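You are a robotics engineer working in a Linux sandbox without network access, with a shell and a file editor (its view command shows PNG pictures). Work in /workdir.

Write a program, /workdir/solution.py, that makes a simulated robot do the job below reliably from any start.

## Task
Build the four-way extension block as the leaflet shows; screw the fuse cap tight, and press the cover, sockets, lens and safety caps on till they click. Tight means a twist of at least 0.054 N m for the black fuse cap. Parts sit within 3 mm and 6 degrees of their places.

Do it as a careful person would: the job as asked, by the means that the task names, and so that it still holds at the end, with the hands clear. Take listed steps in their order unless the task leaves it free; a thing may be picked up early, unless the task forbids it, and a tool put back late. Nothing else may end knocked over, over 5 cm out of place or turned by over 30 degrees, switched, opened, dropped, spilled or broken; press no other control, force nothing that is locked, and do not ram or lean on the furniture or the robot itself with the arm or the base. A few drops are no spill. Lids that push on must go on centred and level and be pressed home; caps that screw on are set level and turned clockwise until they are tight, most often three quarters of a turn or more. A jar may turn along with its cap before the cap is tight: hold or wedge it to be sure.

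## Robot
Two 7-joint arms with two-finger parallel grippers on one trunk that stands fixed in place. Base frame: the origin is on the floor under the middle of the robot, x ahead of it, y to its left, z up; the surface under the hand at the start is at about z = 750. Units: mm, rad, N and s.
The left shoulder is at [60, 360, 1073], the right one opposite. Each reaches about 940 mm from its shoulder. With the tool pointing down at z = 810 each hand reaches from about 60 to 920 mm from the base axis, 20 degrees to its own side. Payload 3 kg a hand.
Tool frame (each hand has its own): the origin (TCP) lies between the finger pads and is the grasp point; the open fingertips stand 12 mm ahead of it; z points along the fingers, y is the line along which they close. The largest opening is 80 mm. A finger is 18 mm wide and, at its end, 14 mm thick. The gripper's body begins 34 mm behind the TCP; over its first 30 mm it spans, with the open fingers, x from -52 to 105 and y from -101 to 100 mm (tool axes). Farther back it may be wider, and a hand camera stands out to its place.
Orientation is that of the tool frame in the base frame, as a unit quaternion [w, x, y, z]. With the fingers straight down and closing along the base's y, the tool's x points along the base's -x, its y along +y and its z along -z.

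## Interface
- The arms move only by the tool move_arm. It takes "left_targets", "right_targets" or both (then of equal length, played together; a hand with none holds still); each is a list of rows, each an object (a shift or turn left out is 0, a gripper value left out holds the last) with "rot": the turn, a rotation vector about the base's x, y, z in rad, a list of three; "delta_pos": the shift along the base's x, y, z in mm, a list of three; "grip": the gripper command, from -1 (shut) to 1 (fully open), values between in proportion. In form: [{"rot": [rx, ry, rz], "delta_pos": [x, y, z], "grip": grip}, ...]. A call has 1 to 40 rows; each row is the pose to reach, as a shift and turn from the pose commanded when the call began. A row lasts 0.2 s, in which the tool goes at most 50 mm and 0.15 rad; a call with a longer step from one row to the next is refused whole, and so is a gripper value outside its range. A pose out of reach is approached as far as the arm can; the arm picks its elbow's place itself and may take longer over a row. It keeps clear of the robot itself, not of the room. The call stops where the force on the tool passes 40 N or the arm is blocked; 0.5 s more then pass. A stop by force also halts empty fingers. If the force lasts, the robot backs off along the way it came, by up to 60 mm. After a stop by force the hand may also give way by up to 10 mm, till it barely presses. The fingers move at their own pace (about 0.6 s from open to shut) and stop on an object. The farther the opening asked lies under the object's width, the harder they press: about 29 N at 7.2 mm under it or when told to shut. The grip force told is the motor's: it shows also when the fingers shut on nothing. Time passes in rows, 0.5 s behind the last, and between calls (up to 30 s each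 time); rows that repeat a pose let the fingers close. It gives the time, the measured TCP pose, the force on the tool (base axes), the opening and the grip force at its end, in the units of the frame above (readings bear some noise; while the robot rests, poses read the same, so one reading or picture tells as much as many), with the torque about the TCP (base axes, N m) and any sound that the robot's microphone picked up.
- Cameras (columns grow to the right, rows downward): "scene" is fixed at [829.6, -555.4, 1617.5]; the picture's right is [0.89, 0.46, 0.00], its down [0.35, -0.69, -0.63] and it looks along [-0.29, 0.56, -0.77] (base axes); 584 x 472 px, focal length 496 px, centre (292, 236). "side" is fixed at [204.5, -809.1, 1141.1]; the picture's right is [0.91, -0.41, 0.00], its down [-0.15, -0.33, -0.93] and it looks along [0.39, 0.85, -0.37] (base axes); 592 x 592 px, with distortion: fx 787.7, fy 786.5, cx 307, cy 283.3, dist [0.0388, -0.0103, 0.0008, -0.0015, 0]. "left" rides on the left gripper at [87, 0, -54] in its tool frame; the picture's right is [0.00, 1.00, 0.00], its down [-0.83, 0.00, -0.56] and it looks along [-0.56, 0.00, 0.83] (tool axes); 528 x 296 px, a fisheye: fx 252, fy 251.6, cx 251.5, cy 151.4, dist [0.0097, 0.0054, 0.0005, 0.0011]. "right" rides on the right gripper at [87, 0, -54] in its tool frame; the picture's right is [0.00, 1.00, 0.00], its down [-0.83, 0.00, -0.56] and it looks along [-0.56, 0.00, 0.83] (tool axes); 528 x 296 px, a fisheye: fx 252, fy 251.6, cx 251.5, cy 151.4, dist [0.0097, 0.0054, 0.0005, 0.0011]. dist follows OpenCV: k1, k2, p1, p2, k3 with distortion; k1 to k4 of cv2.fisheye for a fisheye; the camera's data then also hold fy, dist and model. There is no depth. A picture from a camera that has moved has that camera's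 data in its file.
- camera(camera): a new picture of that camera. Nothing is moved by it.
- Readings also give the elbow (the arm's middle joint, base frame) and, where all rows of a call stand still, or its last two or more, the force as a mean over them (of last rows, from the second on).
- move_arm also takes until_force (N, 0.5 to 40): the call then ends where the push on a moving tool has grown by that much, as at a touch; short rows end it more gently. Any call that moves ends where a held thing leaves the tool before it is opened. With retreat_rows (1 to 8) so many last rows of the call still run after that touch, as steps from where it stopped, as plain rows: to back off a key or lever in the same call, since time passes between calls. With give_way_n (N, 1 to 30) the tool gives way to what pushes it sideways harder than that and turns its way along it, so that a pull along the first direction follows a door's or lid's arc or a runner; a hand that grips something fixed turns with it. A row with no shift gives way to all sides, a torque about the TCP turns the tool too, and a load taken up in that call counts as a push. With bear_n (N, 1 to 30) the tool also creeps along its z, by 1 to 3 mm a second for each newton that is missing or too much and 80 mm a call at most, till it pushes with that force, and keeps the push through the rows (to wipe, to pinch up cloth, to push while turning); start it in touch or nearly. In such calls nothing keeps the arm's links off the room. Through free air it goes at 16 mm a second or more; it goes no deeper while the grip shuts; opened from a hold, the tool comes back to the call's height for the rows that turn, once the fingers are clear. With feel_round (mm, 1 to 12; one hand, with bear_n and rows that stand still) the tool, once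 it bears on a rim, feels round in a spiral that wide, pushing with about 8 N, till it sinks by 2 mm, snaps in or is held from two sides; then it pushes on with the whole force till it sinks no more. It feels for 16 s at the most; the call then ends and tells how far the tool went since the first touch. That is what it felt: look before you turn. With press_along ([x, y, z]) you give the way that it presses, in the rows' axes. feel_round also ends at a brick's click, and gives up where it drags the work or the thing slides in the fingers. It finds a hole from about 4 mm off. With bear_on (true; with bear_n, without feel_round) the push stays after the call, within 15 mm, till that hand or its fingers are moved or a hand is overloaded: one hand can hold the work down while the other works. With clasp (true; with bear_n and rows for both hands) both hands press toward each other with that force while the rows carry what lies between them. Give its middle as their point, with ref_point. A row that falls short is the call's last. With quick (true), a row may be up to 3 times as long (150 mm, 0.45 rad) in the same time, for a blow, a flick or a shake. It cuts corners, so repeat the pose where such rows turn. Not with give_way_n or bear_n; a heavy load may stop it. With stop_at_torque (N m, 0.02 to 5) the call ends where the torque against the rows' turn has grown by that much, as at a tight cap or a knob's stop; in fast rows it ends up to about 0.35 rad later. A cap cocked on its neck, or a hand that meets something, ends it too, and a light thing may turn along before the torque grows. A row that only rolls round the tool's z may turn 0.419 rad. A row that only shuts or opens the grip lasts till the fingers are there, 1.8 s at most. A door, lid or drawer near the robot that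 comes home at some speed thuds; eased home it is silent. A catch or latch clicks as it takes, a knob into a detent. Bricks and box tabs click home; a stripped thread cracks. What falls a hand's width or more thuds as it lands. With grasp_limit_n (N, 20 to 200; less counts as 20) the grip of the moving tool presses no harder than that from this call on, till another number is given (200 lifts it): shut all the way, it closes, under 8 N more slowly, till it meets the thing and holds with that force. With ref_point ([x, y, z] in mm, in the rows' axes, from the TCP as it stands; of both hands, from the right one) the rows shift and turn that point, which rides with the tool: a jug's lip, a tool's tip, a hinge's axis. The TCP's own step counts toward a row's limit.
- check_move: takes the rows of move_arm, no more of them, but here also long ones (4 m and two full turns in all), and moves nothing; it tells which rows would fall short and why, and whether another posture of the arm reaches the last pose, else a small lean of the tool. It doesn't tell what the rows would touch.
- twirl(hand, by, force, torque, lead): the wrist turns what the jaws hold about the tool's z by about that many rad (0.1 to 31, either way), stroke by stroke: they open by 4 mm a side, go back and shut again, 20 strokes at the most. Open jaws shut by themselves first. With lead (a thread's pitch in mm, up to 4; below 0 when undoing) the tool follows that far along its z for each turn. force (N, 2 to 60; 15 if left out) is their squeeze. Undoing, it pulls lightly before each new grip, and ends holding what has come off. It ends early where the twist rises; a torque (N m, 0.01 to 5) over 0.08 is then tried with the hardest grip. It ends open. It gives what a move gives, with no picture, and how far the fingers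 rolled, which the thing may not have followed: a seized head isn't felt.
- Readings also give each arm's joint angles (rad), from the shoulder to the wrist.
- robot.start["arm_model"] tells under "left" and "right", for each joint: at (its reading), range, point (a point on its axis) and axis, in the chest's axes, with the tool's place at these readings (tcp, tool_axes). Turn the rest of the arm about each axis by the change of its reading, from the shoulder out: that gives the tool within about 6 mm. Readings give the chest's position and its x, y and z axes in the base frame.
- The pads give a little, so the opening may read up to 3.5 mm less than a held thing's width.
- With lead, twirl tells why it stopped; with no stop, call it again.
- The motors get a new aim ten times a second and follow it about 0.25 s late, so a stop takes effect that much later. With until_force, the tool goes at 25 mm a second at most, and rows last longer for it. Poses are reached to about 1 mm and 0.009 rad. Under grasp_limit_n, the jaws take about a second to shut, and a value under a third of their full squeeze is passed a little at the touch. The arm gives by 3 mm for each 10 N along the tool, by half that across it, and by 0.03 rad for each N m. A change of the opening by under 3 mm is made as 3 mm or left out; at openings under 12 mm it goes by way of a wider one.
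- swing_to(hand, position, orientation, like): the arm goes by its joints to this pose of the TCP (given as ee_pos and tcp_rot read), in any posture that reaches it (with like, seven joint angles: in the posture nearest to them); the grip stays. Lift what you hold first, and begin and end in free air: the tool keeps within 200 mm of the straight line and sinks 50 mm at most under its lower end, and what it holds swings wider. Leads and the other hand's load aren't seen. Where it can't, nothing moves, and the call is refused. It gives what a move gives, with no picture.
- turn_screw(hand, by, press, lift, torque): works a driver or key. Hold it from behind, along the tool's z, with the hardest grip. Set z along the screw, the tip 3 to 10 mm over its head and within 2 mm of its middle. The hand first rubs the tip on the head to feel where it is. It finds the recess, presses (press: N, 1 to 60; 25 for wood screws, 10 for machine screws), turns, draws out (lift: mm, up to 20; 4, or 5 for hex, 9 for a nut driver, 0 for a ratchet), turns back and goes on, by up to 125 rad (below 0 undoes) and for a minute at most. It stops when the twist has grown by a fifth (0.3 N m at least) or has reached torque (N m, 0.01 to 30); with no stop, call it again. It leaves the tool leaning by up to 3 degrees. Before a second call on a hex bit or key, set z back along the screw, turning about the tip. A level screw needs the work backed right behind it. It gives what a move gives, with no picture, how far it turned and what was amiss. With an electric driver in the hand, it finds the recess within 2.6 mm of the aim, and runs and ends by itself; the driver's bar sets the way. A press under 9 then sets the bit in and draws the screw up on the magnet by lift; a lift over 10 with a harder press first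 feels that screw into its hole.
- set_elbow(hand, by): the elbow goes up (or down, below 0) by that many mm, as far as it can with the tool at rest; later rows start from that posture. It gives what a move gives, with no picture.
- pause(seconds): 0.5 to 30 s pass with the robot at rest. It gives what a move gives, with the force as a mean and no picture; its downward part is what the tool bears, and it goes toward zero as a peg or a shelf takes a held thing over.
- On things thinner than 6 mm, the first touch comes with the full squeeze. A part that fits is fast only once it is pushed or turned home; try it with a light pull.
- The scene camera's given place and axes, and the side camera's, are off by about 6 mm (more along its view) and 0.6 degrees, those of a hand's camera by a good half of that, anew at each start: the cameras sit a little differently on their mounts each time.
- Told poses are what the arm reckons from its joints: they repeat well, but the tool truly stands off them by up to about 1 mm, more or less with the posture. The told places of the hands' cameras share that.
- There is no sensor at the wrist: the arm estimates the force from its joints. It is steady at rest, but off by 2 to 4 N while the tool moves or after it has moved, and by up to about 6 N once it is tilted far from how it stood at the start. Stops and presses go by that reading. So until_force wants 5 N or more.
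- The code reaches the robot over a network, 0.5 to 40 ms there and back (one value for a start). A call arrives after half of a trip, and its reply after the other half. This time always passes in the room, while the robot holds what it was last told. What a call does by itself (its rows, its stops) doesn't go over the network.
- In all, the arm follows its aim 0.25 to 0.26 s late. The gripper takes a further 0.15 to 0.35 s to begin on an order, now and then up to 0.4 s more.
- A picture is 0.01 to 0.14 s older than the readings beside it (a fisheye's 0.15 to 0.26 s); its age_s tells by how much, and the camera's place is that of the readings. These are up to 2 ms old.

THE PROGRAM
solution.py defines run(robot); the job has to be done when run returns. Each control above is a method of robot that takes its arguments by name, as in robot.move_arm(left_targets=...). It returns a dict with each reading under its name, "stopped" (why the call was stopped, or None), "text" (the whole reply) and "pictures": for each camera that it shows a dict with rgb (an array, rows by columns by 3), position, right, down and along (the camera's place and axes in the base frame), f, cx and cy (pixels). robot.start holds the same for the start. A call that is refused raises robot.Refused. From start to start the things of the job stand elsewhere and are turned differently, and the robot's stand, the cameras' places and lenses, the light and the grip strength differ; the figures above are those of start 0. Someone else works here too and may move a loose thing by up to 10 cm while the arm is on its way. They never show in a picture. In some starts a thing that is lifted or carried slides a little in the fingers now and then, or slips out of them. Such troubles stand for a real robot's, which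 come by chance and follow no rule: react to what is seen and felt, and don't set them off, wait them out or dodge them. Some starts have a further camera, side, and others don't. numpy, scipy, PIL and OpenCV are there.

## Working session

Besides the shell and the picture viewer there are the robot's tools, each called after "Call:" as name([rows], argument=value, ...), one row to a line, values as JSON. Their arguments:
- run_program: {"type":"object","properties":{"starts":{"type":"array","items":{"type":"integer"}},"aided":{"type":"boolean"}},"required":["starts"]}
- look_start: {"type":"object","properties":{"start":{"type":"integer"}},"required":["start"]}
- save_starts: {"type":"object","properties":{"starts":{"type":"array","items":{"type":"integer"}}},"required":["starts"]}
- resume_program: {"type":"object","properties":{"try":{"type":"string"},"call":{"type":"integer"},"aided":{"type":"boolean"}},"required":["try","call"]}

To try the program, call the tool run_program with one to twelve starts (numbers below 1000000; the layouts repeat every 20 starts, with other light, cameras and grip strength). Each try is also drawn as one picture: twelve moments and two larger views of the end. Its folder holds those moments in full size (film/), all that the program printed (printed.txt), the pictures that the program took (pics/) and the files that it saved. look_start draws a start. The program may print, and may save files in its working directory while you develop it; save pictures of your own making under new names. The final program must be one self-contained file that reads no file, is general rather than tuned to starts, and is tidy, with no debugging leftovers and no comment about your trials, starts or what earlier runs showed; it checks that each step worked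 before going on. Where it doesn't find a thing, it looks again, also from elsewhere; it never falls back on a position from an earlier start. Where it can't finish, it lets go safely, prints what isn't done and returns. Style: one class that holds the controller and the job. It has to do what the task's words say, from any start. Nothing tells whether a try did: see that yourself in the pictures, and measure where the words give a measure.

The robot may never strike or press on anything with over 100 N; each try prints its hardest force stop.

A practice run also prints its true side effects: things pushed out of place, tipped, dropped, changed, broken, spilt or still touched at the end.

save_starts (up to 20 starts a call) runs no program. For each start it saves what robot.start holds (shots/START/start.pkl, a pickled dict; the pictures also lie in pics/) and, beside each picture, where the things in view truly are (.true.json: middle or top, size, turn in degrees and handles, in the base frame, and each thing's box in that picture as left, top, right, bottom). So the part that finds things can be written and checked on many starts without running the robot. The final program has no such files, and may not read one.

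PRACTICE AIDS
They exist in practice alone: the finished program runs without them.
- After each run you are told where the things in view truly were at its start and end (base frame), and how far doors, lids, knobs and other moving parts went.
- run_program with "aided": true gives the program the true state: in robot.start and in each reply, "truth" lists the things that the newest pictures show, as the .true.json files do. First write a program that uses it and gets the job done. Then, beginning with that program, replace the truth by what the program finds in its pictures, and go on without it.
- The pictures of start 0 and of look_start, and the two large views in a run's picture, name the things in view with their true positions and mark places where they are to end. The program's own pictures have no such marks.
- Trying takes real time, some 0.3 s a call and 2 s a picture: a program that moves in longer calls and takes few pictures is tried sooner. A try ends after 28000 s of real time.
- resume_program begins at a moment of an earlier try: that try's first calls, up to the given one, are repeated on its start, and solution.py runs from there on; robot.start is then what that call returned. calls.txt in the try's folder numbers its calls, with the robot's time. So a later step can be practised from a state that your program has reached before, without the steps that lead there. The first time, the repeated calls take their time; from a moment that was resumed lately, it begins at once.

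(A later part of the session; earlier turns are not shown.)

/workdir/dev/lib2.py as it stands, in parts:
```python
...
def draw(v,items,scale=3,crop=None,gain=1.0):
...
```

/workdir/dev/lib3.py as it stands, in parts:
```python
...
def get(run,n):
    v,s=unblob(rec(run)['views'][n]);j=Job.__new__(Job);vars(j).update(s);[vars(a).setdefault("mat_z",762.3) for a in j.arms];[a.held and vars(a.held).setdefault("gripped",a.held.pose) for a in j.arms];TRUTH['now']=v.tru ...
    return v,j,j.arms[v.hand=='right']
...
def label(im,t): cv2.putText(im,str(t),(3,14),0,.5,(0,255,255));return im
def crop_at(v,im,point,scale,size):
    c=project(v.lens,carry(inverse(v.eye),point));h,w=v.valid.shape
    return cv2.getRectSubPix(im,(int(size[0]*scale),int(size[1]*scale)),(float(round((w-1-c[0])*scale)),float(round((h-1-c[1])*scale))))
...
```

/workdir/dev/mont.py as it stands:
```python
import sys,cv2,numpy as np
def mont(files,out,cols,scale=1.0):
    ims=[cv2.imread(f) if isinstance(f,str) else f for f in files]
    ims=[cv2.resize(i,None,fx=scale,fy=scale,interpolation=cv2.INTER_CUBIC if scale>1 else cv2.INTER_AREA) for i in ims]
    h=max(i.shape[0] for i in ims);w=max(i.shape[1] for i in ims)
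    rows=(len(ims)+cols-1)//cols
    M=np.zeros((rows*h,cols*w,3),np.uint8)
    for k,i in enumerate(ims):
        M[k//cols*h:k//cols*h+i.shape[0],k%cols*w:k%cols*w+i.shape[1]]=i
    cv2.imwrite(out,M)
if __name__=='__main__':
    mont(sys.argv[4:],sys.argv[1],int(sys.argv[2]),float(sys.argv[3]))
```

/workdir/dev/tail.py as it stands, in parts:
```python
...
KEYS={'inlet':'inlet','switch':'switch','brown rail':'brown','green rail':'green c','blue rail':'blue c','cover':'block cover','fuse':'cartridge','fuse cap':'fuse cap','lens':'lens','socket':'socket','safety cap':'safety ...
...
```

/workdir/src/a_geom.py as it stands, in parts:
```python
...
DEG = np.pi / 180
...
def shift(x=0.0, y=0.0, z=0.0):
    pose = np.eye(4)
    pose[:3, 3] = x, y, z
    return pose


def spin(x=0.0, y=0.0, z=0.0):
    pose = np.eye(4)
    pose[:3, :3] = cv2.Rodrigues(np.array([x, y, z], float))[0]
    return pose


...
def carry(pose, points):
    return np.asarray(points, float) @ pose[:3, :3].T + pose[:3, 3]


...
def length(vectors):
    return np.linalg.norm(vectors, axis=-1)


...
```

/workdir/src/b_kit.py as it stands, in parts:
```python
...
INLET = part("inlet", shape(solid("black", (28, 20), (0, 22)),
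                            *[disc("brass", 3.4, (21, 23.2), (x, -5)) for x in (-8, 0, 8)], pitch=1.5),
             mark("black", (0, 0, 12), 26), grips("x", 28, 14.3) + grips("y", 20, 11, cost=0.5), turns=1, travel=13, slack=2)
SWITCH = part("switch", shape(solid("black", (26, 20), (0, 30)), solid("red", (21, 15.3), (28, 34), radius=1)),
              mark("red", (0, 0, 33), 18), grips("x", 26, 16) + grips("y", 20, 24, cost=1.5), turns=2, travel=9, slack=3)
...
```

Call:
run_program(starts=[40,41,43,44,45,47,48,49,50,51,54,56], aided=true)

```text
start 40: the program ran to its end; ended at 1112 s after 607 calls; force stops 0; side effects: none; picture: runs/010_start40/film.png
truly, at the start (base frame, mm): black mains inlet middle [744.0, 474.0, 773.0], turned 57.0 degrees; brown contact rail middle [525.0, 355.0, 778.0], turned -90.0 degrees; green contact rail middle [575.0, 355.0, 778.0], turned -90.0 degrees; blue contact rail middle [625.0, 355.0, 778.0], turned -90.0 degrees; red push switch middle [695.0, 325.0, 779.0], turned -90.0 degrees; cartridge fuse middle [695.0, 270.0, 778.0], turned -90.0 degrees; white extension block cover middle [690.0, 50.0, 769.0], turned -90.0 degrees; black fuse cap middle [700.0, -170.0, 770.0], turned -90.0 degrees; orange pilot lens middle [700.0, -225.0, 777.0], turned -90.0 degrees; grey socket insert middle [535.0, -180.0, 769.0], turned -90.0 degrees; grey socket insert middle [448.0, -369.0, 763.0], turned 45.0 degrees; grey socket insert middle [617.0, -180.0, 769.0], turned -90.0 degrees; grey socket insert middle [617.0, -255.0, 769.0], turned -90.0 degrees; yellow safety cap middle [444.0, -280.0, 762.0], turned -159.0 degrees; yellow safety cap middle [617.0, -330.0, 776.0], turned -90.0 degrees;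 white extension block base middle [580.0, 50.0, 778.0], turned -90.0 degrees
truly, at the end (base frame, mm): black mains inlet middle [579.0, 203.0, 776.0], turned -90.0 degrees; brown contact rail middle [565.0, -3.0, 775.0], turned -90.0 degrees; green contact rail middle [580.0, -3.0, 775.0], turned -90.0 degrees; blue contact rail middle [595.0, -3.0, 775.0], turned -90.0 degrees; red push switch middle [580.0, 171.0, 782.0], turned -90.0 degrees; cartridge fuse middle [580.0, 115.0, 792.0], turned -105.0 degrees; white extension block cover middle [580.0, 51.0, 786.0], turned -90.0 degrees; black fuse cap middle [580.0, 115.0, 804.0], turned -60.0 degrees; orange pilot lens middle [580.0, 143.0, 796.0], turned -30.0 degrees; grey socket insert middle [580.0, -77.0, 794.0], turned -90.0 degrees; grey socket insert middle [580.0, 73.0, 794.0], turned 90.0 degrees; grey socket insert middle [580.0, -27.0, 794.0], turned -90.0 degrees; grey socket insert middle [580.0, 23.0, 794.0], turned -90.0 degrees; yellow safety cap middle [580.0, -27.0, 803.0], turned -90.0 degrees; yellow safety cap middle [580.0, -77.0, 803.0], turned -90.0 degrees
The extension block is built.

start 41: the program ran to its end; ended at 638 s after 337 calls; force stops 0; side effects: none; picture: runs/010_start41/film.png
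truly, at the start (base frame, mm): black mains inlet middle [677.0, 530.0, 773.0], turned 80.0 degrees; brown contact rail middle [575.0, 405.0, 778.0], turned -90.0 degrees; green contact rail middle [625.0, 405.0, 778.0], turned -90.0 degrees; blue contact rail middle [675.0, 405.0, 778.0], turned -90.0 degrees; red push switch middle [751.0, 533.0, 779.0], turned 152.0 degrees; cartridge fuse middle [745.0, 320.0, 778.0], turned -90.0 degrees; white extension block cover middle [740.0, 100.0, 769.0], turned -90.0 degrees; black fuse cap middle [750.0, -120.0, 770.0], turned -90.0 degrees; orange pilot lens middle [750.0, -175.0, 777.0], turned -90.0 degrees; grey socket insert middle [476.0, -202.0, 757.0], turned 4.0 degrees; grey socket insert middle [493.0, -279.0, 759.0], turned 127.0 degrees; grey socket insert middle [667.0, -130.0, 769.0], turned -90.0 degrees; grey socket insert middle [667.0, -205.0, 769.0], turned -90.0 degrees; yellow safety cap middle [585.0, -280.0, 776.0], turned -90.0 degrees; yellow safety cap middle [667.0, -280.0, 776.0], turned -90.0 degrees; white extension block base middle [630.0, 100.0, 778.0], turned -90.0 degrees
truly, at the end (base frame, mm): black mains inlet middle [631.0, 254.0, 776.0], turned -90.0 degrees; brown contact rail middle [575.0, 405.0, 778.0], turned -90.0 degrees; green contact rail middle [625.0, 405.0, 778.0], turned -90.0 degrees; blue contact rail middle [675.0, 405.0, 778.0], turned -90.0 degrees; red push switch middle [630.0, 221.0, 782.0], turned 89.0 degrees; cartridge fuse middle [745.0, 320.0, 778.0], turned -90.0 degrees; white extension block cover middle [740.0, 100.0, 769.0], turned -90.0 degrees; black fuse cap middle [750.0, -120.0, 770.0], turned -90.0 degrees; orange pilot lens middle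 [750.0, -175.0, 777.0], turned -90.0 degrees; grey socket insert middle [476.0, -202.0, 757.0], turned 4.0 degrees; grey socket insert middle [493.0, -279.0, 759.0], turned 127.0 degrees; grey socket insert middle [667.0, -130.0, 769.0], turned -90.0 degrees; grey socket insert middle [667.0, -205.0, 769.0], turned -90.0 degrees; yellow safety cap middle [585.0, -280.0, 776.0], turned -90.0 degrees; yellow safety cap middle [667.0, -280.0, 776.0], turned -90.0 degrees
Stopped: the switch could not be fitted. Not fitted: switch, brown rail, green rail, blue rail, cover, fuse, fuse cap, lens, socket, socket, socket, socket, safety cap, safety cap.

start 43: the program ran to its end; ended at 868 s after 489 calls; force stops 0; side effects: none; picture: runs/010_start43/film.png
truly, at the start (base frame, mm): black mains inlet middle [853.0, 429.0, 773.0], turned 9.0 degrees; brown contact rail middle [675.0, 305.0, 778.0], turned -90.0 degrees; green contact rail middle [725.0, 305.0, 778.0], turned -90.0 degrees; blue contact rail middle [775.0, 305.0, 778.0], turned -90.0 degrees; red push switch middle [782.0, 431.0, 779.0], turned -20.0 degrees; cartridge fuse middle [845.0, 220.0, 778.0], turned -90.0 degrees; white extension block cover middle [840.0, 0.0, 769.0], turned -90.0 degrees; black fuse cap middle [850.0, -220.0, 770.0], turned -90.0 degrees; orange pilot lens middle [850.0, -275.0, 777.0], turned -90.0 degrees; grey socket insert middle [583.0, -298.0, 757.0], turned -117.0 degrees; grey socket insert middle [685.0, -305.0, 769.0], turned -90.0 degrees; grey socket insert middle [767.0, -230.0, 769.0], turned -90.0 degrees; grey socket insert middle [767.0, -305.0, 769.0], turned -90.0 degrees; yellow safety cap middle [588.0, -176.0, 762.0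], turned 18.0 degrees; yellow safety cap middle [767.0, -380.0, 776.0], turned -90.0 degrees; white extension block base middle [730.0, 0.0, 778.0], turned -90.0 degrees
truly, at the end (base frame, mm): black mains inlet middle [730.0, 153.0, 776.0], turned -90.0 degrees; brown contact rail middle [715.0, -53.0, 775.0], turned -90.0 degrees; green contact rail middle [730.0, -53.0, 775.0], turned -90.0 degrees; blue contact rail middle [745.0, -53.0, 775.0], turned -90.0 degrees; red push switch middle [730.0, 121.0, 782.0], turned -90.0 degrees; cartridge fuse middle [730.0, 64.0, 792.0], turned -106.0 degrees; white extension block cover middle [730.0, 0.0, 786.0], turned -90.0 degrees; black fuse cap middle [730.0, 64.0, 804.0], turned -90.0 degrees; orange pilot lens middle [730.0, 92.0, 796.0], turned -30.0 degrees; grey socket insert middle [730.0, -128.0, 794.0], turned -90.0 degrees; grey socket insert middle [730.0, -28.0, 794.0], turned -90.0 degrees; grey socket insert middle [730.0, -78.0, 794.0], turned -90.0 degrees; grey socket insert middle [730.0, 22.0, 794.0], turned -90.0 degrees; yellow safety cap middle [730.0, -78.0, 803.0], turned -90.0 degrees; yellow safety cap middle [730.0, -128.0, 803.0], turned -90.0 degrees
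truly, parts that move: top left built-in cupboard drawer slides from 0 (shut) to 353 (open) mm: 0 at the start, 0 to 0 on the way, 0 at the end
The extension block is built.

start 44: the program ran to its end; ended at 636 s after 265 calls; force stops 0; side effects: none; picture: runs/010_start44/film.png
truly, at the start (base frame, mm): black mains inlet middle [754.0, 469.0, 773.0], turned -111.0 degrees; brown contact rail middle [525.0, 355.0, 778.0], turned -90.0 degrees; green contact rail middle [575.0, 355.0, 778.0], turned -90.0 degrees; blue contact rail middle [625.0, 355.0, 778.0], turned -90.0 degrees; red push switch middle [670.0, 490.0, 779.0], turned 92.0 degrees; cartridge fuse middle [695.0, 270.0, 778.0], turned -90.0 degrees; white extension block cover middle [690.0, 50.0, 769.0], turned -90.0 degrees; black fuse cap middle [700.0, -170.0, 770.0], turned -90.0 degrees; orange pilot lens middle [700.0, -225.0, 777.0], turned -90.0 degrees; grey socket insert middle [449.0, -205.0, 762.0], turned -15.0 degrees; grey socket insert middle [436.0, -308.0, 757.0], turned -150.0 degrees; grey socket insert middle [617.0, -180.0, 769.0], turned -90.0 degrees; grey socket insert middle [617.0, -255.0, 769.0], turned -90.0 degrees; yellow safety cap middle [535.0, -330.0, 776.0], turned -90.0 degrees; yellow safety cap middle [617.0, -330.0, 776.0], turned -90.0 degrees; white extension block base middle [580.0, 50.0, 778.0], turned -90.0 degrees
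truly, at the end (base frame, mm): black mains inlet middle [754.0, 469.0, 773.0], turned -111.0 degrees; brown contact rail middle [525.0, 355.0, 778.0], turned -90.0 degrees; green contact rail middle [575.0, 355.0, 778.0], turned -90.0 degrees; blue contact rail middle [625.0, 355.0, 778.0], turned -90.0 degrees; red push switch middle [670.0, 490.0, 779.0], turned 92.0 degrees; cartridge fuse middle [695.0, 270.0, 778.0], turned -90.0 degrees; white extension block cover middle [690.0, 50.0, 769.0], turned -90.0 degrees; black fuse cap middle [700.0, -170.0, 770.0], turned -90.0 degrees; orange pilot lens middle [700.0, -225.0, 777.0], turned -90.0 degrees; grey socket insert middle [449.0, -205.0, 762.0], turned -15.0 degrees; grey socket insert middle [436.0, -308.0, 757.0], turned -150.0 degrees; grey socket insert middle [617.0, -180.0, 769.0], turned -90.0 degrees; grey socket insert middle [617.0, -255.0, 769.0], turned -90.0 degrees; yellow safety cap middle [535.0, -330.0, 776.0], turned -90.0 degrees; yellow safety cap middle [617.0, -330.0, 776.0], turned -90.0 degrees
Stopped: the inlet could not be fitted. Not fitted: inlet, switch, brown rail, green rail, blue rail, cover, fuse, fuse cap, lens, socket, socket, socket, socket, safety cap, safety cap.

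start 45: the program ran to its end; ended at 468 s after 206 calls; force stops 0; side effects: none; picture: runs/010_start45/film.png
truly, at the start (base frame, mm): black mains inlet middle [588.0, 420.0, 773.0], turned 128.0 degrees; brown contact rail middle [525.0, 305.0, 778.0], turned -90.0 degrees; green contact rail middle [458.0, 56.0, 760.0], turned 95.0 degrees; blue contact rail middle [625.0, 305.0, 778.0], turned -90.0 degrees; red push switch middle [695.0, 275.0, 779.0], turned -90.0 degrees; cartridge fuse middle [695.0, 220.0, 778.0], turned -90.0 degrees; white extension block cover middle [690.0, 0.0, 769.0], turned -90.0 degrees; black fuse cap middle [700.0, -220.0, 770.0], turned -90.0 degrees; orange pilot lens middle [700.0, -275.0, 777.0], turned -90.0 degrees; grey socket insert middle [535.0, -230.0, 769.0], turned -90.0 degrees; grey socket insert middle [446.0, -285.0, 759.0], turned -81.0 degrees; grey socket insert middle [617.0, -230.0, 769.0], turned -90.0 degrees; grey socket insert middle [617.0, -305.0, 769.0], turned -90.0 degrees; yellow safety cap middle [443.0, -338.0, 762.0], turned -95.0 degrees; yellow safety cap middle [617.0, -380.0, 776.0], turned -90.0 degrees; white extension block base middle [580.0, 0.0, 778.0], turned -90.0 degrees
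truly, at the end (base frame, mm): black mains inlet middle [618.0, 422.0, 773.0], turned 129.0 degrees; brown contact rail middle [525.0, 305.0, 778.0], turned -90.0 degrees; green contact rail middle [458.0, 56.0, 760.0], turned 95.0 degrees; blue contact rail middle [625.0, 305.0, 778.0], turned -90.0 degrees; red push switch middle [695.0, 275.0, 779.0], turned -90.0 degrees; cartridge fuse middle [695.0, 220.0, 778.0], turned -90.0 degrees; white extension block cover middle [690.0, 0.0, 769.0], turned -90.0 degrees; black fuse cap middle [700.0, -220.0, 770.0], turned -90.0 degrees; orange pilot lens middle [700.0, -275.0, 777.0], turned -90.0 degrees; grey socket insert middle [535.0, -230.0, 769.0], turned -90.0 degrees; grey socket insert middle [446.0, -285.0, 759.0], turned -81.0 degrees; grey socket insert middle [617.0, -230.0, 769.0], turned -90.0 degrees; grey socket insert middle [617.0, -305.0, 769.0], turned -90.0 degrees; yellow safety cap middle [443.0, -338.0, 762.0], turned -95.0 degrees; yellow safety cap middle [617.0, -380.0, 776.0], turned -90.0 degrees
truly, parts that move: top left built-in cupboard drawer slides from 0 (shut) to 353 (open) mm: 0 at the start, 0 to 0 on the way, 0 at the end
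Stopped: the inlet could not be fitted. Not fitted: inlet, switch, brown rail, green rail, blue rail, cover, fuse, fuse cap, lens, socket, socket, socket, socket, safety cap, safety cap.

start 47: the program ran to its end; ended at 794 s after 384 calls; force stops 0; side effects: none; picture: runs/010_start47/film.png
truly, at the start (base frame, mm): black mains inlet middle [810.0, 376.0, 773.0], turned -124.0 degrees; brown contact rail middle [625.0, 255.0, 778.0], turned -90.0 degrees; green contact rail middle [675.0, 255.0, 778.0], turned -90.0 degrees; blue contact rail middle [725.0, 255.0, 778.0], turned -90.0 degrees; red push switch middle [795.0, 225.0, 779.0], turned -90.0 degrees; cartridge fuse middle [795.0, 170.0, 778.0], turned -90.0 degrees; white extension block cover middle [790.0, -50.0, 769.0], turned -90.0 degrees; black fuse cap middle [800.0, -270.0, 770.0], turned -90.0 degrees; orange pilot lens middle [800.0, -325.0, 777.0], turned -90.0 degrees; grey socket insert middle [534.0, -294.0, 757.0], turned -85.0 degrees; grey socket insert middle [635.0, -355.0, 769.0], turned -90.0 degrees; grey socket insert middle [717.0, -280.0, 769.0], turned -90.0 degrees; grey socket insert middle [717.0, -355.0, 769.0], turned -90.0 degrees; yellow safety cap middle [538.0, -218.0, 762.0], turned 114.0 degrees; yellow safety cap middle [717.0, -430.0, 776.0], turned -90.0 degrees; white extension block base middle [680.0, -50.0, 778.0], turned -90.0 degrees
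truly, at the end (base frame, mm): black mains inlet middle [680.0, 102.0, 778.0], turned 90.0 degrees; brown contact rail middle [625.0, 255.0, 778.0], turned -90.0 degrees; green contact rail middle [675.0, 255.0, 778.0], turned -90.0 degrees; blue contact rail middle [725.0, 255.0, 778.0], turned -90.0 degrees; red push switch middle [680.0, 71.0, 782.0], turned -89.0 degrees; cartridge fuse middle [795.0, 170.0, 778.0], turned -90.0 degrees; white extension block cover middle [790.0, -50.0, 769.0], turned -90.0 degrees; black fuse cap middle [800.0, -270.0, 770.0], turned -90.0 degrees; orange pilot lens middle [800.0, -325.0, 777.0], turned -90.0 degrees; grey socket insert middle [534.0, -294.0, 757.0], turned -85.0 degrees; grey socket insert middle [635.0, -355.0, 769.0], turned -90.0 degrees; grey socket insert middle [717.0, -280.0, 769.0], turned -90.0 degrees; grey socket insert middle [717.0, -355.0, 769.0], turned -90.0 degrees; yellow safety cap middle [538.0, -218.0, 762.0], turned 114.0 degrees; yellow safety cap middle [717.0, -430.0, 776.0], turned -90.0 degrees; white extension block base middle [680.0, -50.0, 778.0], turned -90.0 degrees
truly, parts that move: top left built-in cupboard drawer slides from 0 (shut) to 353 (open) mm: 0 at the start, 0 to 0 on the way, 0 at the end
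Stopped: the switch could not be fitted. Not fitted: switch, brown rail, green rail, blue rail, cover, fuse, fuse cap, lens, socket, socket, socket, socket, safety cap, safety cap.

start 48: the program ran to its end; ended at 1091 s after 594 calls; force stops 0; side effects: none; picture: runs/010_start48/film.png
truly, at the start (base frame, mm): black mains inlet middle [836.0, 585.0, 773.0], turned -138.0 degrees; brown contact rail middle [675.0, 455.0, 778.0], turned -90.0 degrees; green contact rail middle [725.0, 455.0, 778.0], turned -90.0 degrees; blue contact rail middle [775.0, 455.0, 778.0], turned -90.0 degrees; red push switch middle [845.0, 425.0, 779.0], turned -90.0 degrees; cartridge fuse middle [845.0, 370.0, 778.0], turned -90.0 degrees; white extension block cover middle [840.0, 150.0, 769.0], turned -90.0 degrees; black fuse cap middle [850.0, -70.0, 770.0], turned -90.0 degrees; orange pilot lens middle [850.0, -125.0, 777.0], turned -90.0 degrees; grey socket insert middle [596.0, -8.0, 759.0], turned -101.0 degrees; grey socket insert middle [685.0, -155.0, 769.0], turned -90.0 degrees; grey socket insert middle [767.0, -80.0, 769.0], turned -90.0 degrees; grey socket insert middle [767.0, -155.0, 769.0], turned -90.0 degrees; yellow safety cap middle [584.0, -230.0, 762.0], turned -152.0 degrees; yellow safety cap middle [767.0, -230.0, 776.0], turned -90.0 degrees; white extension block base middle [730.0, 150.0, 778.0], turned -90.0 degrees
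truly, at the end (base frame, mm): black mains inlet middle [730.0, 304.0, 776.0], turned -91.0 degrees; brown contact rail middle [715.0, 98.0, 775.0], turned -90.0 degrees; green contact rail middle [730.0, 97.0, 775.0], turned -90.0 degrees; blue contact rail middle [745.0, 97.0, 775.0], turned -90.0 degrees; red push switch middle [730.0, 270.0, 782.0], turned 90.0 degrees; cartridge fuse middle [730.0, 215.0, 792.0], turned -104.0 degrees; white extension block cover middle [730.0, 150.0, 786.0], turned -90.0 degrees; black fuse cap middle [730.0, 214.0, 804.0], turned 134.0 degrees; orange pilot lens middle [730.0, 242.0, 796.0], turned 75.0 degrees; grey socket insert middle [730.0, 22.0, 794.0], turned -90.0 degrees; grey socket insert middle [730.0, 122.0, 794.0], turned -90.0 degrees; grey socket insert middle [730.0, 172.0, 794.0], turned -90.0 degrees; grey socket insert middle [730.0, 72.0, 794.0], turned -90.0 degrees; yellow safety cap middle [730.0, 72.0, 803.0], turned -90.0 degrees; yellow safety cap middle [766.0, -231.0, 776.0], turned -91.0 degrees
Stopped: row 1 steps farther than a row can; nothing moved. Not fitted: safety cap.

start 49: the program ran to its end; ended at 1043 s after 610 calls; force stops 0; side effects: none; picture: runs/010_start49/film.png
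truly, at the start (base frame, mm): black mains inlet middle [700.0, 520.0, 773.0], turned 16.0 degrees; brown contact rail middle [525.0, 405.0, 778.0], turned -90.0 degrees; green contact rail middle [575.0, 405.0, 778.0], turned -90.0 degrees; blue contact rail middle [625.0, 405.0, 778.0], turned -90.0 degrees; red push switch middle [695.0, 375.0, 779.0], turned -90.0 degrees; cartridge fuse middle [695.0, 320.0, 778.0], turned -90.0 degrees; white extension block cover middle [690.0, 100.0, 769.0], turned -90.0 degrees; black fuse cap middle [700.0, -120.0, 770.0], turned -90.0 degrees; orange pilot lens middle [700.0, -175.0, 777.0], turned -90.0 degrees; grey socket insert middle [440.0, -190.0, 757.0], turned 80.0 degrees; grey socket insert middle [430.0, -125.0, 757.0], turned -172.0 degrees; grey socket insert middle [617.0, -130.0, 769.0], turned -90.0 degrees; grey socket insert middle [617.0, -205.0, 769.0], turned -90.0 degrees; yellow safety cap middle [448.0, -299.0, 762.0], turned 144.0 degrees; yellow safety cap middle [617.0, -280.0, 776.0], turned -90.0 degrees; white extension block base middle [580.0, 100.0, 778.0], turned -90.0 degrees
truly, at the end (base frame, mm): black mains inlet middle [580.0, 253.0, 776.0], turned -90.0 degrees; brown contact rail middle [566.0, 47.0, 775.0], turned -90.0 degrees; green contact rail middle [581.0, 48.0, 775.0], turned -90.0 degrees; blue contact rail middle [596.0, 47.0, 775.0], turned -90.0 degrees; red push switch middle [580.0, 220.0, 782.0], turned 90.0 degrees; cartridge fuse middle [581.0, 164.0, 792.0], turned -106.0 degrees; white extension block cover middle [581.0, 100.0, 786.0], turned -90.0 degrees; black fuse cap middle [581.0, 164.0, 804.0], turned -60.0 degrees; orange pilot lens middle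 [581.0, 192.0, 796.0], turned -29.0 degrees; grey socket insert middle [581.0, -28.0, 794.0], turned 90.0 degrees; grey socket insert middle [581.0, 72.0, 794.0], turned -90.0 degrees; grey socket insert middle [581.0, 22.0, 794.0], turned -90.0 degrees; grey socket insert middle [581.0, 122.0, 794.0], turned -90.0 degrees; yellow safety cap middle [581.0, 22.0, 803.0], turned 90.0 degrees; yellow safety cap middle [581.0, -28.0, 803.0], turned -90.0 degrees; white extension block base middle [581.0, 100.0, 778.0], turned -90.0 degrees
truly, parts that move: top left built-in cupboard drawer slides from 0 (shut) to 353 (open) mm: 0 at the start, 0 to 0 on the way, 0 at the end
The extension block is built.

start 50: the program ran to its end; ended at 589 s after 354 calls; force stops 0; side effects: none; picture: runs/010_start50/film.png
truly, at the start (base frame, mm): black mains inlet middle [745.0, 372.0, 773.0], turned 27.0 degrees; brown contact rail middle [525.0, 255.0, 778.0], turned -90.0 degrees; green contact rail middle [575.0, 255.0, 778.0], turned -90.0 degrees; blue contact rail middle [625.0, 255.0, 778.0], turned -90.0 degrees; red push switch middle [664.0, 379.0, 779.0], turned -73.0 degrees; cartridge fuse middle [695.0, 170.0, 778.0], turned -90.0 degrees; white extension block cover middle [690.0, -50.0, 769.0], turned -90.0 degrees; black fuse cap middle [700.0, -270.0, 770.0], turned -90.0 degrees; orange pilot lens middle [700.0, -325.0, 777.0], turned -90.0 degrees; grey socket insert middle [535.0, -280.0, 769.0], turned -90.0 degrees; grey socket insert middle [448.0, -271.0, 763.0], turned -42.0 degrees; grey socket insert middle [617.0, -280.0, 769.0], turned -90.0 degrees; grey socket insert middle [617.0, -355.0, 769.0], turned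 -90.0 degrees; yellow safety cap middle [439.0, -443.0, 762.0], turned -62.0 degrees; yellow safety cap middle [617.0, -430.0, 776.0], turned -90.0 degrees; white extension block base middle [580.0, -50.0, 778.0], turned -90.0 degrees
truly, at the end (base frame, mm): black mains inlet middle [581.0, 103.0, 776.0], turned -90.0 degrees; brown contact rail middle [526.0, 255.0, 778.0], turned -90.0 degrees; green contact rail middle [576.0, 255.0, 778.0], turned -90.0 degrees; blue contact rail middle [626.0, 255.0, 778.0], turned -90.0 degrees; red push switch middle [581.0, 71.0, 782.0], turned -90.0 degrees; cartridge fuse middle [696.0, 170.0, 778.0], turned -90.0 degrees; white extension block cover middle [690.0, -50.0, 769.0], turned -90.0 degrees; black fuse cap middle [700.0, -270.0, 770.0], turned -90.0 degrees; orange pilot lens middle [700.0, -325.0, 777.0], turned -90.0 degrees; grey socket insert middle [535.0, -280.0, 769.0], turned -90.0 degrees; grey socket insert middle [448.0, -271.0, 762.0], turned -42.0 degrees; grey socket insert middle [617.0, -280.0, 769.0], turned -90.0 degrees; grey socket insert middle [617.0, -355.0, 769.0], turned -90.0 degrees; yellow safety cap middle [439.0, -443.0, 762.0], turned -62.0 degrees; yellow safety cap middle [617.0, -430.0, 776.0], turned -90.0 degrees
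truly, parts that move: top left built-in cupboard drawer slides from 0 (shut) to 353 (open) mm: 0 at the start, 0 to 0 on the way, 0 at the end
Stopped: the switch could not be fitted. Not fitted: switch, brown rail, green rail, blue rail, cover, fuse, fuse cap, lens, socket, socket, socket, socket, safety cap, safety cap.

start 51: the program ran to its end; ended at 468 s after 265 calls; force stops 0; side effects: none; picture: runs/010_start51/film.png
truly, at the start (base frame, mm): black mains inlet middle [617.0, 540.0, 773.0], turned -88.0 degrees; brown contact rail middle [525.0, 405.0, 778.0], turned -90.0 degrees; green contact rail middle [575.0, 405.0, 778.0], turned -90.0 degrees; blue contact rail middle [625.0, 405.0, 778.0], turned -90.0 degrees; red push switch middle [714.0, 519.0, 779.0], turned -138.0 degrees; cartridge fuse middle [695.0, 320.0, 778.0], turned -90.0 degrees; white extension block cover middle [690.0, 100.0, 769.0], turned -90.0 degrees; black fuse cap middle [700.0, -120.0, 770.0], turned -90.0 degrees; orange pilot lens middle [700.0, -175.0, 777.0], turned -90.0 degrees; grey socket insert middle [443.0, -43.0, 759.0], turned -132.0 degrees; grey socket insert middle [443.0, -122.0, 759.0], turned 134.0 degrees; grey socket insert middle [617.0, -130.0, 769.0], turned -90.0 degrees; grey socket insert middle [617.0, -205.0, 769.0], turned -90.0 degrees; yellow safety cap middle [454.0, -188.0, 762.0], turned -47.0 degrees; yellow safety cap middle [617.0, -280.0, 776.0], turned -90.0 degrees; white extension block base middle [580.0, 100.0, 778.0], turned -90.0 degrees
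truly, at the end (base frame, mm): black mains inlet middle [609.0, 578.0, 760.0], turned -156.0 degrees; brown contact rail middle [524.0, 405.0, 778.0], turned -90.0 degrees; green contact rail middle [574.0, 405.0, 778.0], turned -90.0 degrees; blue contact rail middle [624.0, 405.0, 778.0], turned -90.0 degrees; red push switch middle [713.0, 519.0, 779.0], turned -138.0 degrees; cartridge fuse middle [694.0, 320.0, 778.0], turned -90.0 degrees; white extension block cover middle [689.0, 100.0, 769.0], turned -90.0 degrees; black fuse cap middle [700.0, -120.0, 770.0], turned -90.0 degrees; orange pilot lens middle [700.0, -175.0, 777.0], turned -90.0 degrees; grey socket insert middle [442.0, -44.0, 759.0], turned -132.0 degrees; grey socket insert middle [442.0, -122.0, 759.0], turned 133.0 degrees; grey socket insert middle [617.0, -130.0, 769.0], turned -90.0 degrees; grey socket insert middle [617.0, -205.0, 769.0], turned -90.0 degrees; yellow safety cap middle [454.0, -188.0, 762.0], turned -47.0 degrees; yellow safety cap middle [617.0, -280.0, 776.0], turned -90.0 degrees; white extension block base middle [579.0, 99.0, 778.0], turned -90.0 degrees
Stopped: the inlet could not be fitted. Not fitted: inlet, switch, brown rail, green rail, blue rail, cover, fuse, fuse cap, lens, socket, socket, socket, socket, safety cap, safety cap.

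start 54: the program ran to its end; ended at 936 s after 506 calls; force stops 0; side effects: none; picture: runs/010_start54/film.png
truly, at the start (base frame, mm): black mains inlet middle [724.0, 583.0, 773.0], turned -76.0 degrees; brown contact rail middle [625.0, 455.0, 778.0], turned -90.0 degrees; green contact rail middle [675.0, 455.0, 778.0], turned -90.0 degrees; blue contact rail middle [725.0, 455.0, 778.0], turned -90.0 degrees; red push switch middle [795.0, 425.0, 779.0], turned -90.0 degrees; cartridge fuse middle [795.0, 370.0, 778.0], turned -90.0 degrees; white extension block cover middle [790.0, 150.0, 769.0], turned -90.0 degrees; black fuse cap middle [800.0, -70.0, 770.0], turned -90.0 degrees; orange pilot lens middle [800.0, -125.0, 777.0], turned -90.0 degrees; grey socket insert middle [539.0, -87.0, 757.0], turned -99.0 degrees; grey socket insert middle [528.0, -196.0, 757.0], turned -31.0 degrees; grey socket insert middle [717.0, -80.0, 769.0], turned -90.0 degrees; grey socket insert middle [717.0, -155.0, 769.0], turned -90.0 degrees; yellow safety cap middle [635.0, -230.0, 776.0], turned -90.0 degrees; yellow safety cap middle [717.0, -230.0, 776.0], turned -90.0 degrees; white extension block base middle [680.0, 150.0, 778.0], turned -90.0 degrees
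truly, at the end (base frame, mm): black mains inlet middle [679.0, 304.0, 776.0], turned -90.0 degrees; brown contact rail middle [665.0, 98.0, 775.0], turned -90.0 degrees; green contact rail middle [680.0, 97.0, 775.0], turned -90.0 degrees; blue contact rail middle [695.0, 98.0, 775.0], turned -90.0 degrees; red push switch middle [680.0, 270.0, 782.0], turned 90.0 degrees; cartridge fuse middle [680.0, 215.0, 792.0], turned -104.0 degrees; white extension block cover middle [680.0, 150.0, 786.0], turned -90.0 degrees; black fuse cap middle [680.0, 214.0, 804.0], turned -60.0 degrees; orange pilot lens middle [679.0, 242.0, 796.0], turned -179.0 degrees; grey socket insert middle [680.0, 122.0, 794.0], turned -90.0 degrees; grey socket insert middle [680.0, 23.0, 794.0], turned -90.0 degrees; grey socket insert middle [680.0, 172.0, 794.0], turned -90.0 degrees; grey socket insert middle [680.0, 72.0, 794.0], turned -90.0 degrees; yellow safety cap middle [680.0, 72.0, 803.0], turned -90.0 degrees; yellow safety cap middle [680.0, 22.0, 803.0], turned -90.0 degrees
The extension block is built.

start 56: the program ran to its end; ended at 772 s after 401 calls; force stops 0; side effects: none; picture: runs/010_start56/film.png
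truly, at the start (base frame, mm): black mains inlet middle [745.0, 490.0, 773.0], turned -90.0 degrees; brown contact rail middle [575.0, 455.0, 778.0], turned -90.0 degrees; green contact rail middle [625.0, 455.0, 778.0], turned -90.0 degrees; blue contact rail middle [675.0, 455.0, 778.0], turned -90.0 degrees; red push switch middle [745.0, 425.0, 779.0], turned -90.0 degrees; cartridge fuse middle [745.0, 370.0, 778.0], turned -90.0 degrees; white extension block cover middle [740.0, 150.0, 769.0], turned -90.0 degrees; black fuse cap middle [750.0, -70.0, 770.0], turned -90.0 degrees; orange pilot lens middle [750.0, -125.0, 777.0], turned -90.0 degrees; grey socket insert middle [494.0, -212.0, 759.0], turned 34.0 degrees; grey socket insert middle [585.0, -155.0, 769.0], turned -90.0 degrees; grey socket insert middle [667.0, -80.0, 769.0], turned -90.0 degrees; grey socket insert middle [667.0, -155.0, 769.0], turned -90.0 degrees; yellow safety cap middle [488.0, -90.0, 762.0], turned -53.0 degrees; yellow safety cap middle [667.0, -230.0, 776.0], turned -90.0 degrees; white extension block base middle [630.0, 150.0, 778.0], turned -90.0 degrees
truly, at the end (base frame, mm): black mains inlet middle [630.0, 302.0, 776.0], turned -90.0 degrees; brown contact rail middle [575.0, 455.0, 778.0], turned -90.0 degrees; green contact rail middle [625.0, 455.0, 778.0], turned -90.0 degrees; blue contact rail middle [675.0, 455.0, 778.0], turned -90.0 degrees; red push switch middle [629.0, 265.0, 781.0], turned 90.0 degrees; cartridge fuse middle [745.0, 370.0, 778.0], turned -90.0 degrees; white extension block cover middle [740.0, 150.0, 769.0], turned -90.0 degrees; black fuse cap middle [750.0, -70.0, 770.0], turned -90.0 degrees; orange pilot lens middle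 [750.0, -125.0, 777.0], turned -90.0 degrees; grey socket insert middle [494.0, -212.0, 759.0], turned 34.0 degrees; grey socket insert middle [585.0, -155.0, 769.0], turned -90.0 degrees; grey socket insert middle [667.0, -80.0, 769.0], turned -90.0 degrees; grey socket insert middle [667.0, -155.0, 769.0], turned -90.0 degrees; yellow safety cap middle [488.0, -90.0, 762.0], turned -53.0 degrees; yellow safety cap middle [667.0, -230.0, 776.0], turned -90.0 degrees; white extension block base middle [630.0, 150.0, 778.0], turned -90.0 degrees
truly, parts that move: top left built-in cupboard drawer slides from 0 (shut) to 353 (open) mm: 0 at the start, 0 to 0 on the way, 0 at the end
Stopped: the switch could not be fitted. Not fitted: switch, brown rail, green rail, blue rail, cover, fuse, fuse cap, lens, socket, socket, socket, socket, safety cap, safety cap.
```

```bash
cd /workdir; for s in 41 50 56 47; do echo "## $s"; grep  'calib\|spot inlet\|spot switch\|=====\|inspect\|FAILED\|pinch [lr]' runs/010_start$s/log.txt | head -14 | sed -E 's/-> \([^)]*\)//' | cut -c1-140; done; for s in 44 45 51; do echo "## $s"; grep  'spot inlet\|=====\|inspect\|FAILED\|confirm\|pinch [lr]\|settle' runs/010_start$s/log.txt | head -9 | sed -E 's/-> \([^)]*\)//' | cut -c1-140; done
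```

```text
## 41
[20] calib left True q0.77 (1.9 -1.6 2.2|-0.2 -0.1 -0.4) (630.7 100.5 762.3|0.0 -0.0 0.0) T-err(0.7 0.5 0.7) yaw 0 Ttilt 0
[38] calib right True q0.70 (6.0 -0.2 -4.0|-0.2 -0.3 -0.6) (629.8 100.2 763.2|0.0 -0.0 0.2) T-err(-0.2 0.2 1.5) yaw 0 Ttilt 0
[64] spot switch 0.45 (749.7 533.3 762.7|-0.0 -0.0 -121.6)
[64] spot inlet 0.62 (677.3 530.7 762.7|0.0 -0.0 170.9)
[64] ===== inlet 0 cpu 53
[70]  pinch left final cost 0.7 w28 s0.74 (677.4 531.2 789.2|-0.0 0.0 80.0)  T-err(0.4 1.2 1.5) yaw 0 Ttilt 0
[88]  inspect 0.49>0.52 (-0.0 -0.3 0.2|0.0 -0.0 0.2) misfit 0.4 T-err(-0.1 -0.6 1.4) yaw 0 Ttilt 0
[88] ===== switch 1 cpu 55
[94]  pinch left final cost 0.7 w26 s0.44 (750.0 535.0 790.8|0.0 0.0 -27.4)  T-err(-1.0 2.0 0.8) yaw 1 Ttilt 0
[111]  inspect 0.40<<0.72 (-0.3 -1.9 -4.2|4.6 0.2 0.1) misfit 6.8 T-err(-0.0 -0.6 0.8) yaw 0 Ttilt 0
[111]  MOUNT FAILED
[137] spot switch 0.57 (632.1 220.3 762.7|0.0 0.0 -3.5)
[143]  TAKE FAILED 0.19
[149]  pinch left final cost 0.6 w26 s0.54 (630.8 220.7 792.8|5.7 1.9 -89.6)  T-err(0.5 0.8 -0.2) yaw 0 Ttilt 0
## 50
[20] calib left True q0.79 (6.0 1.9 -2.9|-0.4 0.1 -0.1) (579.9 -49.6 762.1|0.0 -0.0 -0.1) T-err(-0.1 0.4 0.4) yaw -0 Ttilt 0
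[38] calib right True q0.71 (4.2 -1.2 -4.0|0.1 0.0 -0.0) (580.0 -50.0 762.6|0.0 0.0 -0.1) T-err(0.0 0.0 0.9) yaw -0 Ttilt 0
[64] spot switch 0.65 (664.7 378.3 762.3|-0.0 0.0 13.5)
[64] spot inlet 0.57 (745.3 372.3 762.3|0.0 -0.0 117.3)
[64] ===== inlet 0 cpu 53
[70]  pinch left final cost 0.6 w28 s0.72 (745.0 372.4 788.9|-0.0 0.0 26.9)  T-err(-0.0 0.4 1.2) yaw -0 Ttilt 0
[87]  inspect 0.52>0.55 (0.4 -1.0 0.2|-0.0 -0.0 -0.2) misfit 1.1 T-err(0.2 1.2 0.9) yaw -0 Ttilt 0
[87] ===== switch 1 cpu 55
[93]  pinch left final cost 0.6 w26 s0.35 (664.9 379.0 790.4|0.0 0.0 -69.0)  T-err(0.9 -0.0 0.4) yaw 4 Ttilt 0
[110]  inspect 0.39<<0.67 (1.0 -1.8 -4.6|5.0 -1.7 -0.4) misfit 7.3 T-err(0.1 -0.8 0.3) yaw 1 Ttilt 0
[110]  MOUNT FAILED
[136] spot switch 0.57 (580.3 71.1 762.3|-0.0 -0.0 -1.0)
[142]  pinch left final cost 0.6 w26 s0.54 (581.3 70.1 792.7|5.0 1.7 -91.3)  T-err(1.0 0.1 -0.2) yaw -0 Ttilt 0
[178]  inspect 0.37<<0.61 (1.1 -2.0 -4.1|4.6 -1.7 0.4) misfit 7.0 T-err(0.1 0.2 0.3) yaw -0 Ttilt 0
## 56
[20] calib left True q0.75 (-6.0 2.0 2.6|-0.1 -0.0 0.2) (629.7 149.9 761.3|-0.0 0.0 -0.0) T-err(-0.3 -0.1 -0.3) yaw -0 Ttilt 0
[38] calib right True q0.73 (4.7 1.5 -5.1|-0.2 -0.0 -0.5) (630.0 150.2 762.6|0.0 -0.0 0.2) T-err(0.0 0.2 1.0) yaw 0 Ttilt 0
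[64] spot switch 0.45 (745.2 425.2 762.0|0.0 0.0 -180.0)
[64] spot inlet 0.71 (744.6 489.5 762.0|-0.0 0.0 -0.0)
[64] ===== inlet 0 cpu 54
[70]  pinch left final cost 0.7 w28 s0.57 (745.3 490.3 788.5|-0.0 -0.0 90.6)  T-err(0.3 0.3 0.8) yaw 1 Ttilt 0
[87]  inspect 0.60>0.64 (0.2 0.2 0.4|0.0 -0.0 -0.1) misfit 0.5 T-err(-0.3 0.0 0.6) yaw 0 Ttilt 0
[87] ===== switch 1 cpu 57
[93]  pinch left final cost 0.7 w26 s0.43 (745.8 426.1 790.0|-0.0 0.0 86.4)  T-err(0.8 1.1 0.0) yaw -4 Ttilt 0
[111]  inspect 0.36<<0.65 (-0.1 -0.2 -4.1|6.3 0.1 -0.2) misfit 6.5 T-err(-0.3 -1.0 -0.0) yaw 0 Ttilt 0
[111]  MOUNT FAILED
[118]  pinch left final cost 0.7 w26 s0.47 (629.1 271.7 793.5|1.5 0.8 -91.6)  T-err(-1.1 1.0 0.5) yaw -2 Ttilt 0
[140]  inspect 0.37<<0.67 (-0.5 -0.1 -3.3|5.7 0.4 -0.5) misfit 5.6 T-err(0.7 -1.0 -0.0) yaw 0 Ttilt 0
[140]  MOUNT FAILED
## 47
[20] calib left True q0.67 (2.4 1.0 -3.1|-0.3 -0.4 -0.6) (680.2 -48.9 762.3|0.0 0.0 0.2) T-err(0.2 1.1 0.6) yaw 0 Ttilt 0
[38] calib right True q0.70 (-2.5 0.1 3.2|-0.2 0.1 -0.4) (679.2 -50.5 762.0|-0.0 0.0 0.3) T-err(-0.8 -0.5 0.4) yaw 0 Ttilt 0
[64] spot switch 0.43 (792.4 227.1 762.1|-0.0 0.0 175.4)
[64] spot inlet 0.73 (809.7 378.3 762.1|0.0 0.0 144.7)
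[64] ===== inlet 0 cpu 49
[70] spot inlet 0.60 (809.8 378.0 762.1|0.0 0.0 -34.6)
[70]  TAKE FAILED 0.05
[76]  pinch left final cost 0.9 w28 s0.64 (810.0 378.1 788.5|0.0 0.0 -124.5)  T-err(0.0 2.1 0.8) yaw -1 Ttilt 0
[107] spot switch 0.42 (795.1 227.6 762.1|0.0 0.0 -170.4)
[107] spot inlet 0.18 (804.4 376.6 762.1|0.0 0.0 59.6)
[107]  PINCH FAILED
[107]  TAKE FAILED 0.17
[113]  pinch left final cost 0.9 w28 s0.67 (810.3 378.4 788.5|0.0 0.0 -124.0)  T-err(0.3 2.4 0.8) yaw -0 Ttilt 0
[141] spot switch 0.47 (795.5 226.5 762.1|0.0 0.0 176.2)
## 44
[64] spot inlet 0.26 (748.1 472.2 762.7|-0.0 0.0 -21.3)
[64] ===== inlet 0 cpu 57
[67]  confirm False 0.20 0.20 (748.1 472.2 762.7|-0.0 0.0 -21.3)
[70] spot inlet NONE
[70]  TAKE FAILED 0.09
[96] spot inlet 0.18 (747.5 472.3 762.7|-0.0 -0.0 -21.0)
[99]  confirm False 0.21 0.21 (747.5 472.3 762.7|-0.0 -0.0 -21.0)
[102] spot inlet NONE
[102]  TAKE FAILED 0.10
## 45
[64] spot inlet 0.25 (582.5 415.3 762.5|0.0 -0.0 -142.3)
[64] ===== inlet 0 cpu 49
[67]  confirm False 0.01 0.01 (582.5 415.3 762.5|0.0 -0.0 -142.3)
[70] spot inlet NONE
[70]  TAKE FAILED 0.04
[96] spot inlet 0.26 (617.6 416.1 762.5|-0.0 -0.0 -51.5)
[99]  confirm False 0.21 0.22 (617.6 416.1 762.5|-0.0 -0.0 -51.5)
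[102] spot inlet NONE
[102]  TAKE FAILED 0.09
## 51
[64] spot inlet 0.24 (613.2 535.9 762.8|-0.0 0.0 -86.4)
[64] ===== inlet 0 cpu 53
[67]  confirm True 0.21 0.31 (613.5 543.3 762.8|-0.0 0.0 -88.6)
[70]  settle 0.28>0.31 (613.2 543.5 762.8|-0.0 0.0 -88.0)
[70]  pinch left final cost 0.6 w28 s0.25 (613.1 543.5 789.1|0.0 0.0 1.8)  T-err(-3.9 3.5 1.4) yaw -90 Ttilt 0
[75]  PINCH FAILED
[75]  TAKE FAILED 0.25
[78]  confirm True 0.32 0.33 (613.4 546.2 762.8|0.0 0.0 91.9)
[81]  settle 0.28>0.29 (613.2 546.8 762.9|0.0 0.0 91.5)
```

```bash
cd /workdir/dev && export OMP_NUM_THREADS=1 && cat >> lib3.py <<'E'
def truths(v,k): return [t for t in (v.truth or []) if KEYS[k.name] in t['name'] and 'yaw' in t]
def tpose(t): return shift(*t['centre'][:2],t['foot_top_z'][0]+.3)@spin(z=(t['yaw']+90)*DEG)
def tile(v,body,pose,over=True,px=260,mm=60,g=1.8,txt=''):
    c=carry(pose,(body.low+body.high)/2);sz=mm*252/length(c-v.eye[:3,3]);sc=min(px/sz,6)
    im=crop_at(v,draw(v,[(body,pose)] if over else [],sc,gain=float(v.gain[1])*g),c,sc,(sz,sz))
    return label(cv2.resize(im,(px,px)),txt or v.n)
E
cat > t8.py <<'E'
from lib3 import *
ims=[]
for s,n,k in ((41,91,SWITCH),(41,94,SWITCH),(41,111,SWITCH),(50,93,SWITCH),(50,100,SWITCH),(56,93,SWITCH),(44,67,INLET),(45,99,INLET),(51,67,INLET),(51,70,INLET),(47,67,INLET),(47,76,INLET)):
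    v,j,arm=get(f'010_start{s}',n);pose=tpose(truths(v,k)[0])
    ims+=[tile(v,k.body,pose,o,px=220,txt=f'{s} {n}') for o in (False,True)]
mont(ims,'/workdir/tmp/m.png',6)
E
python3 t8.py
```

```text
(no output)
```

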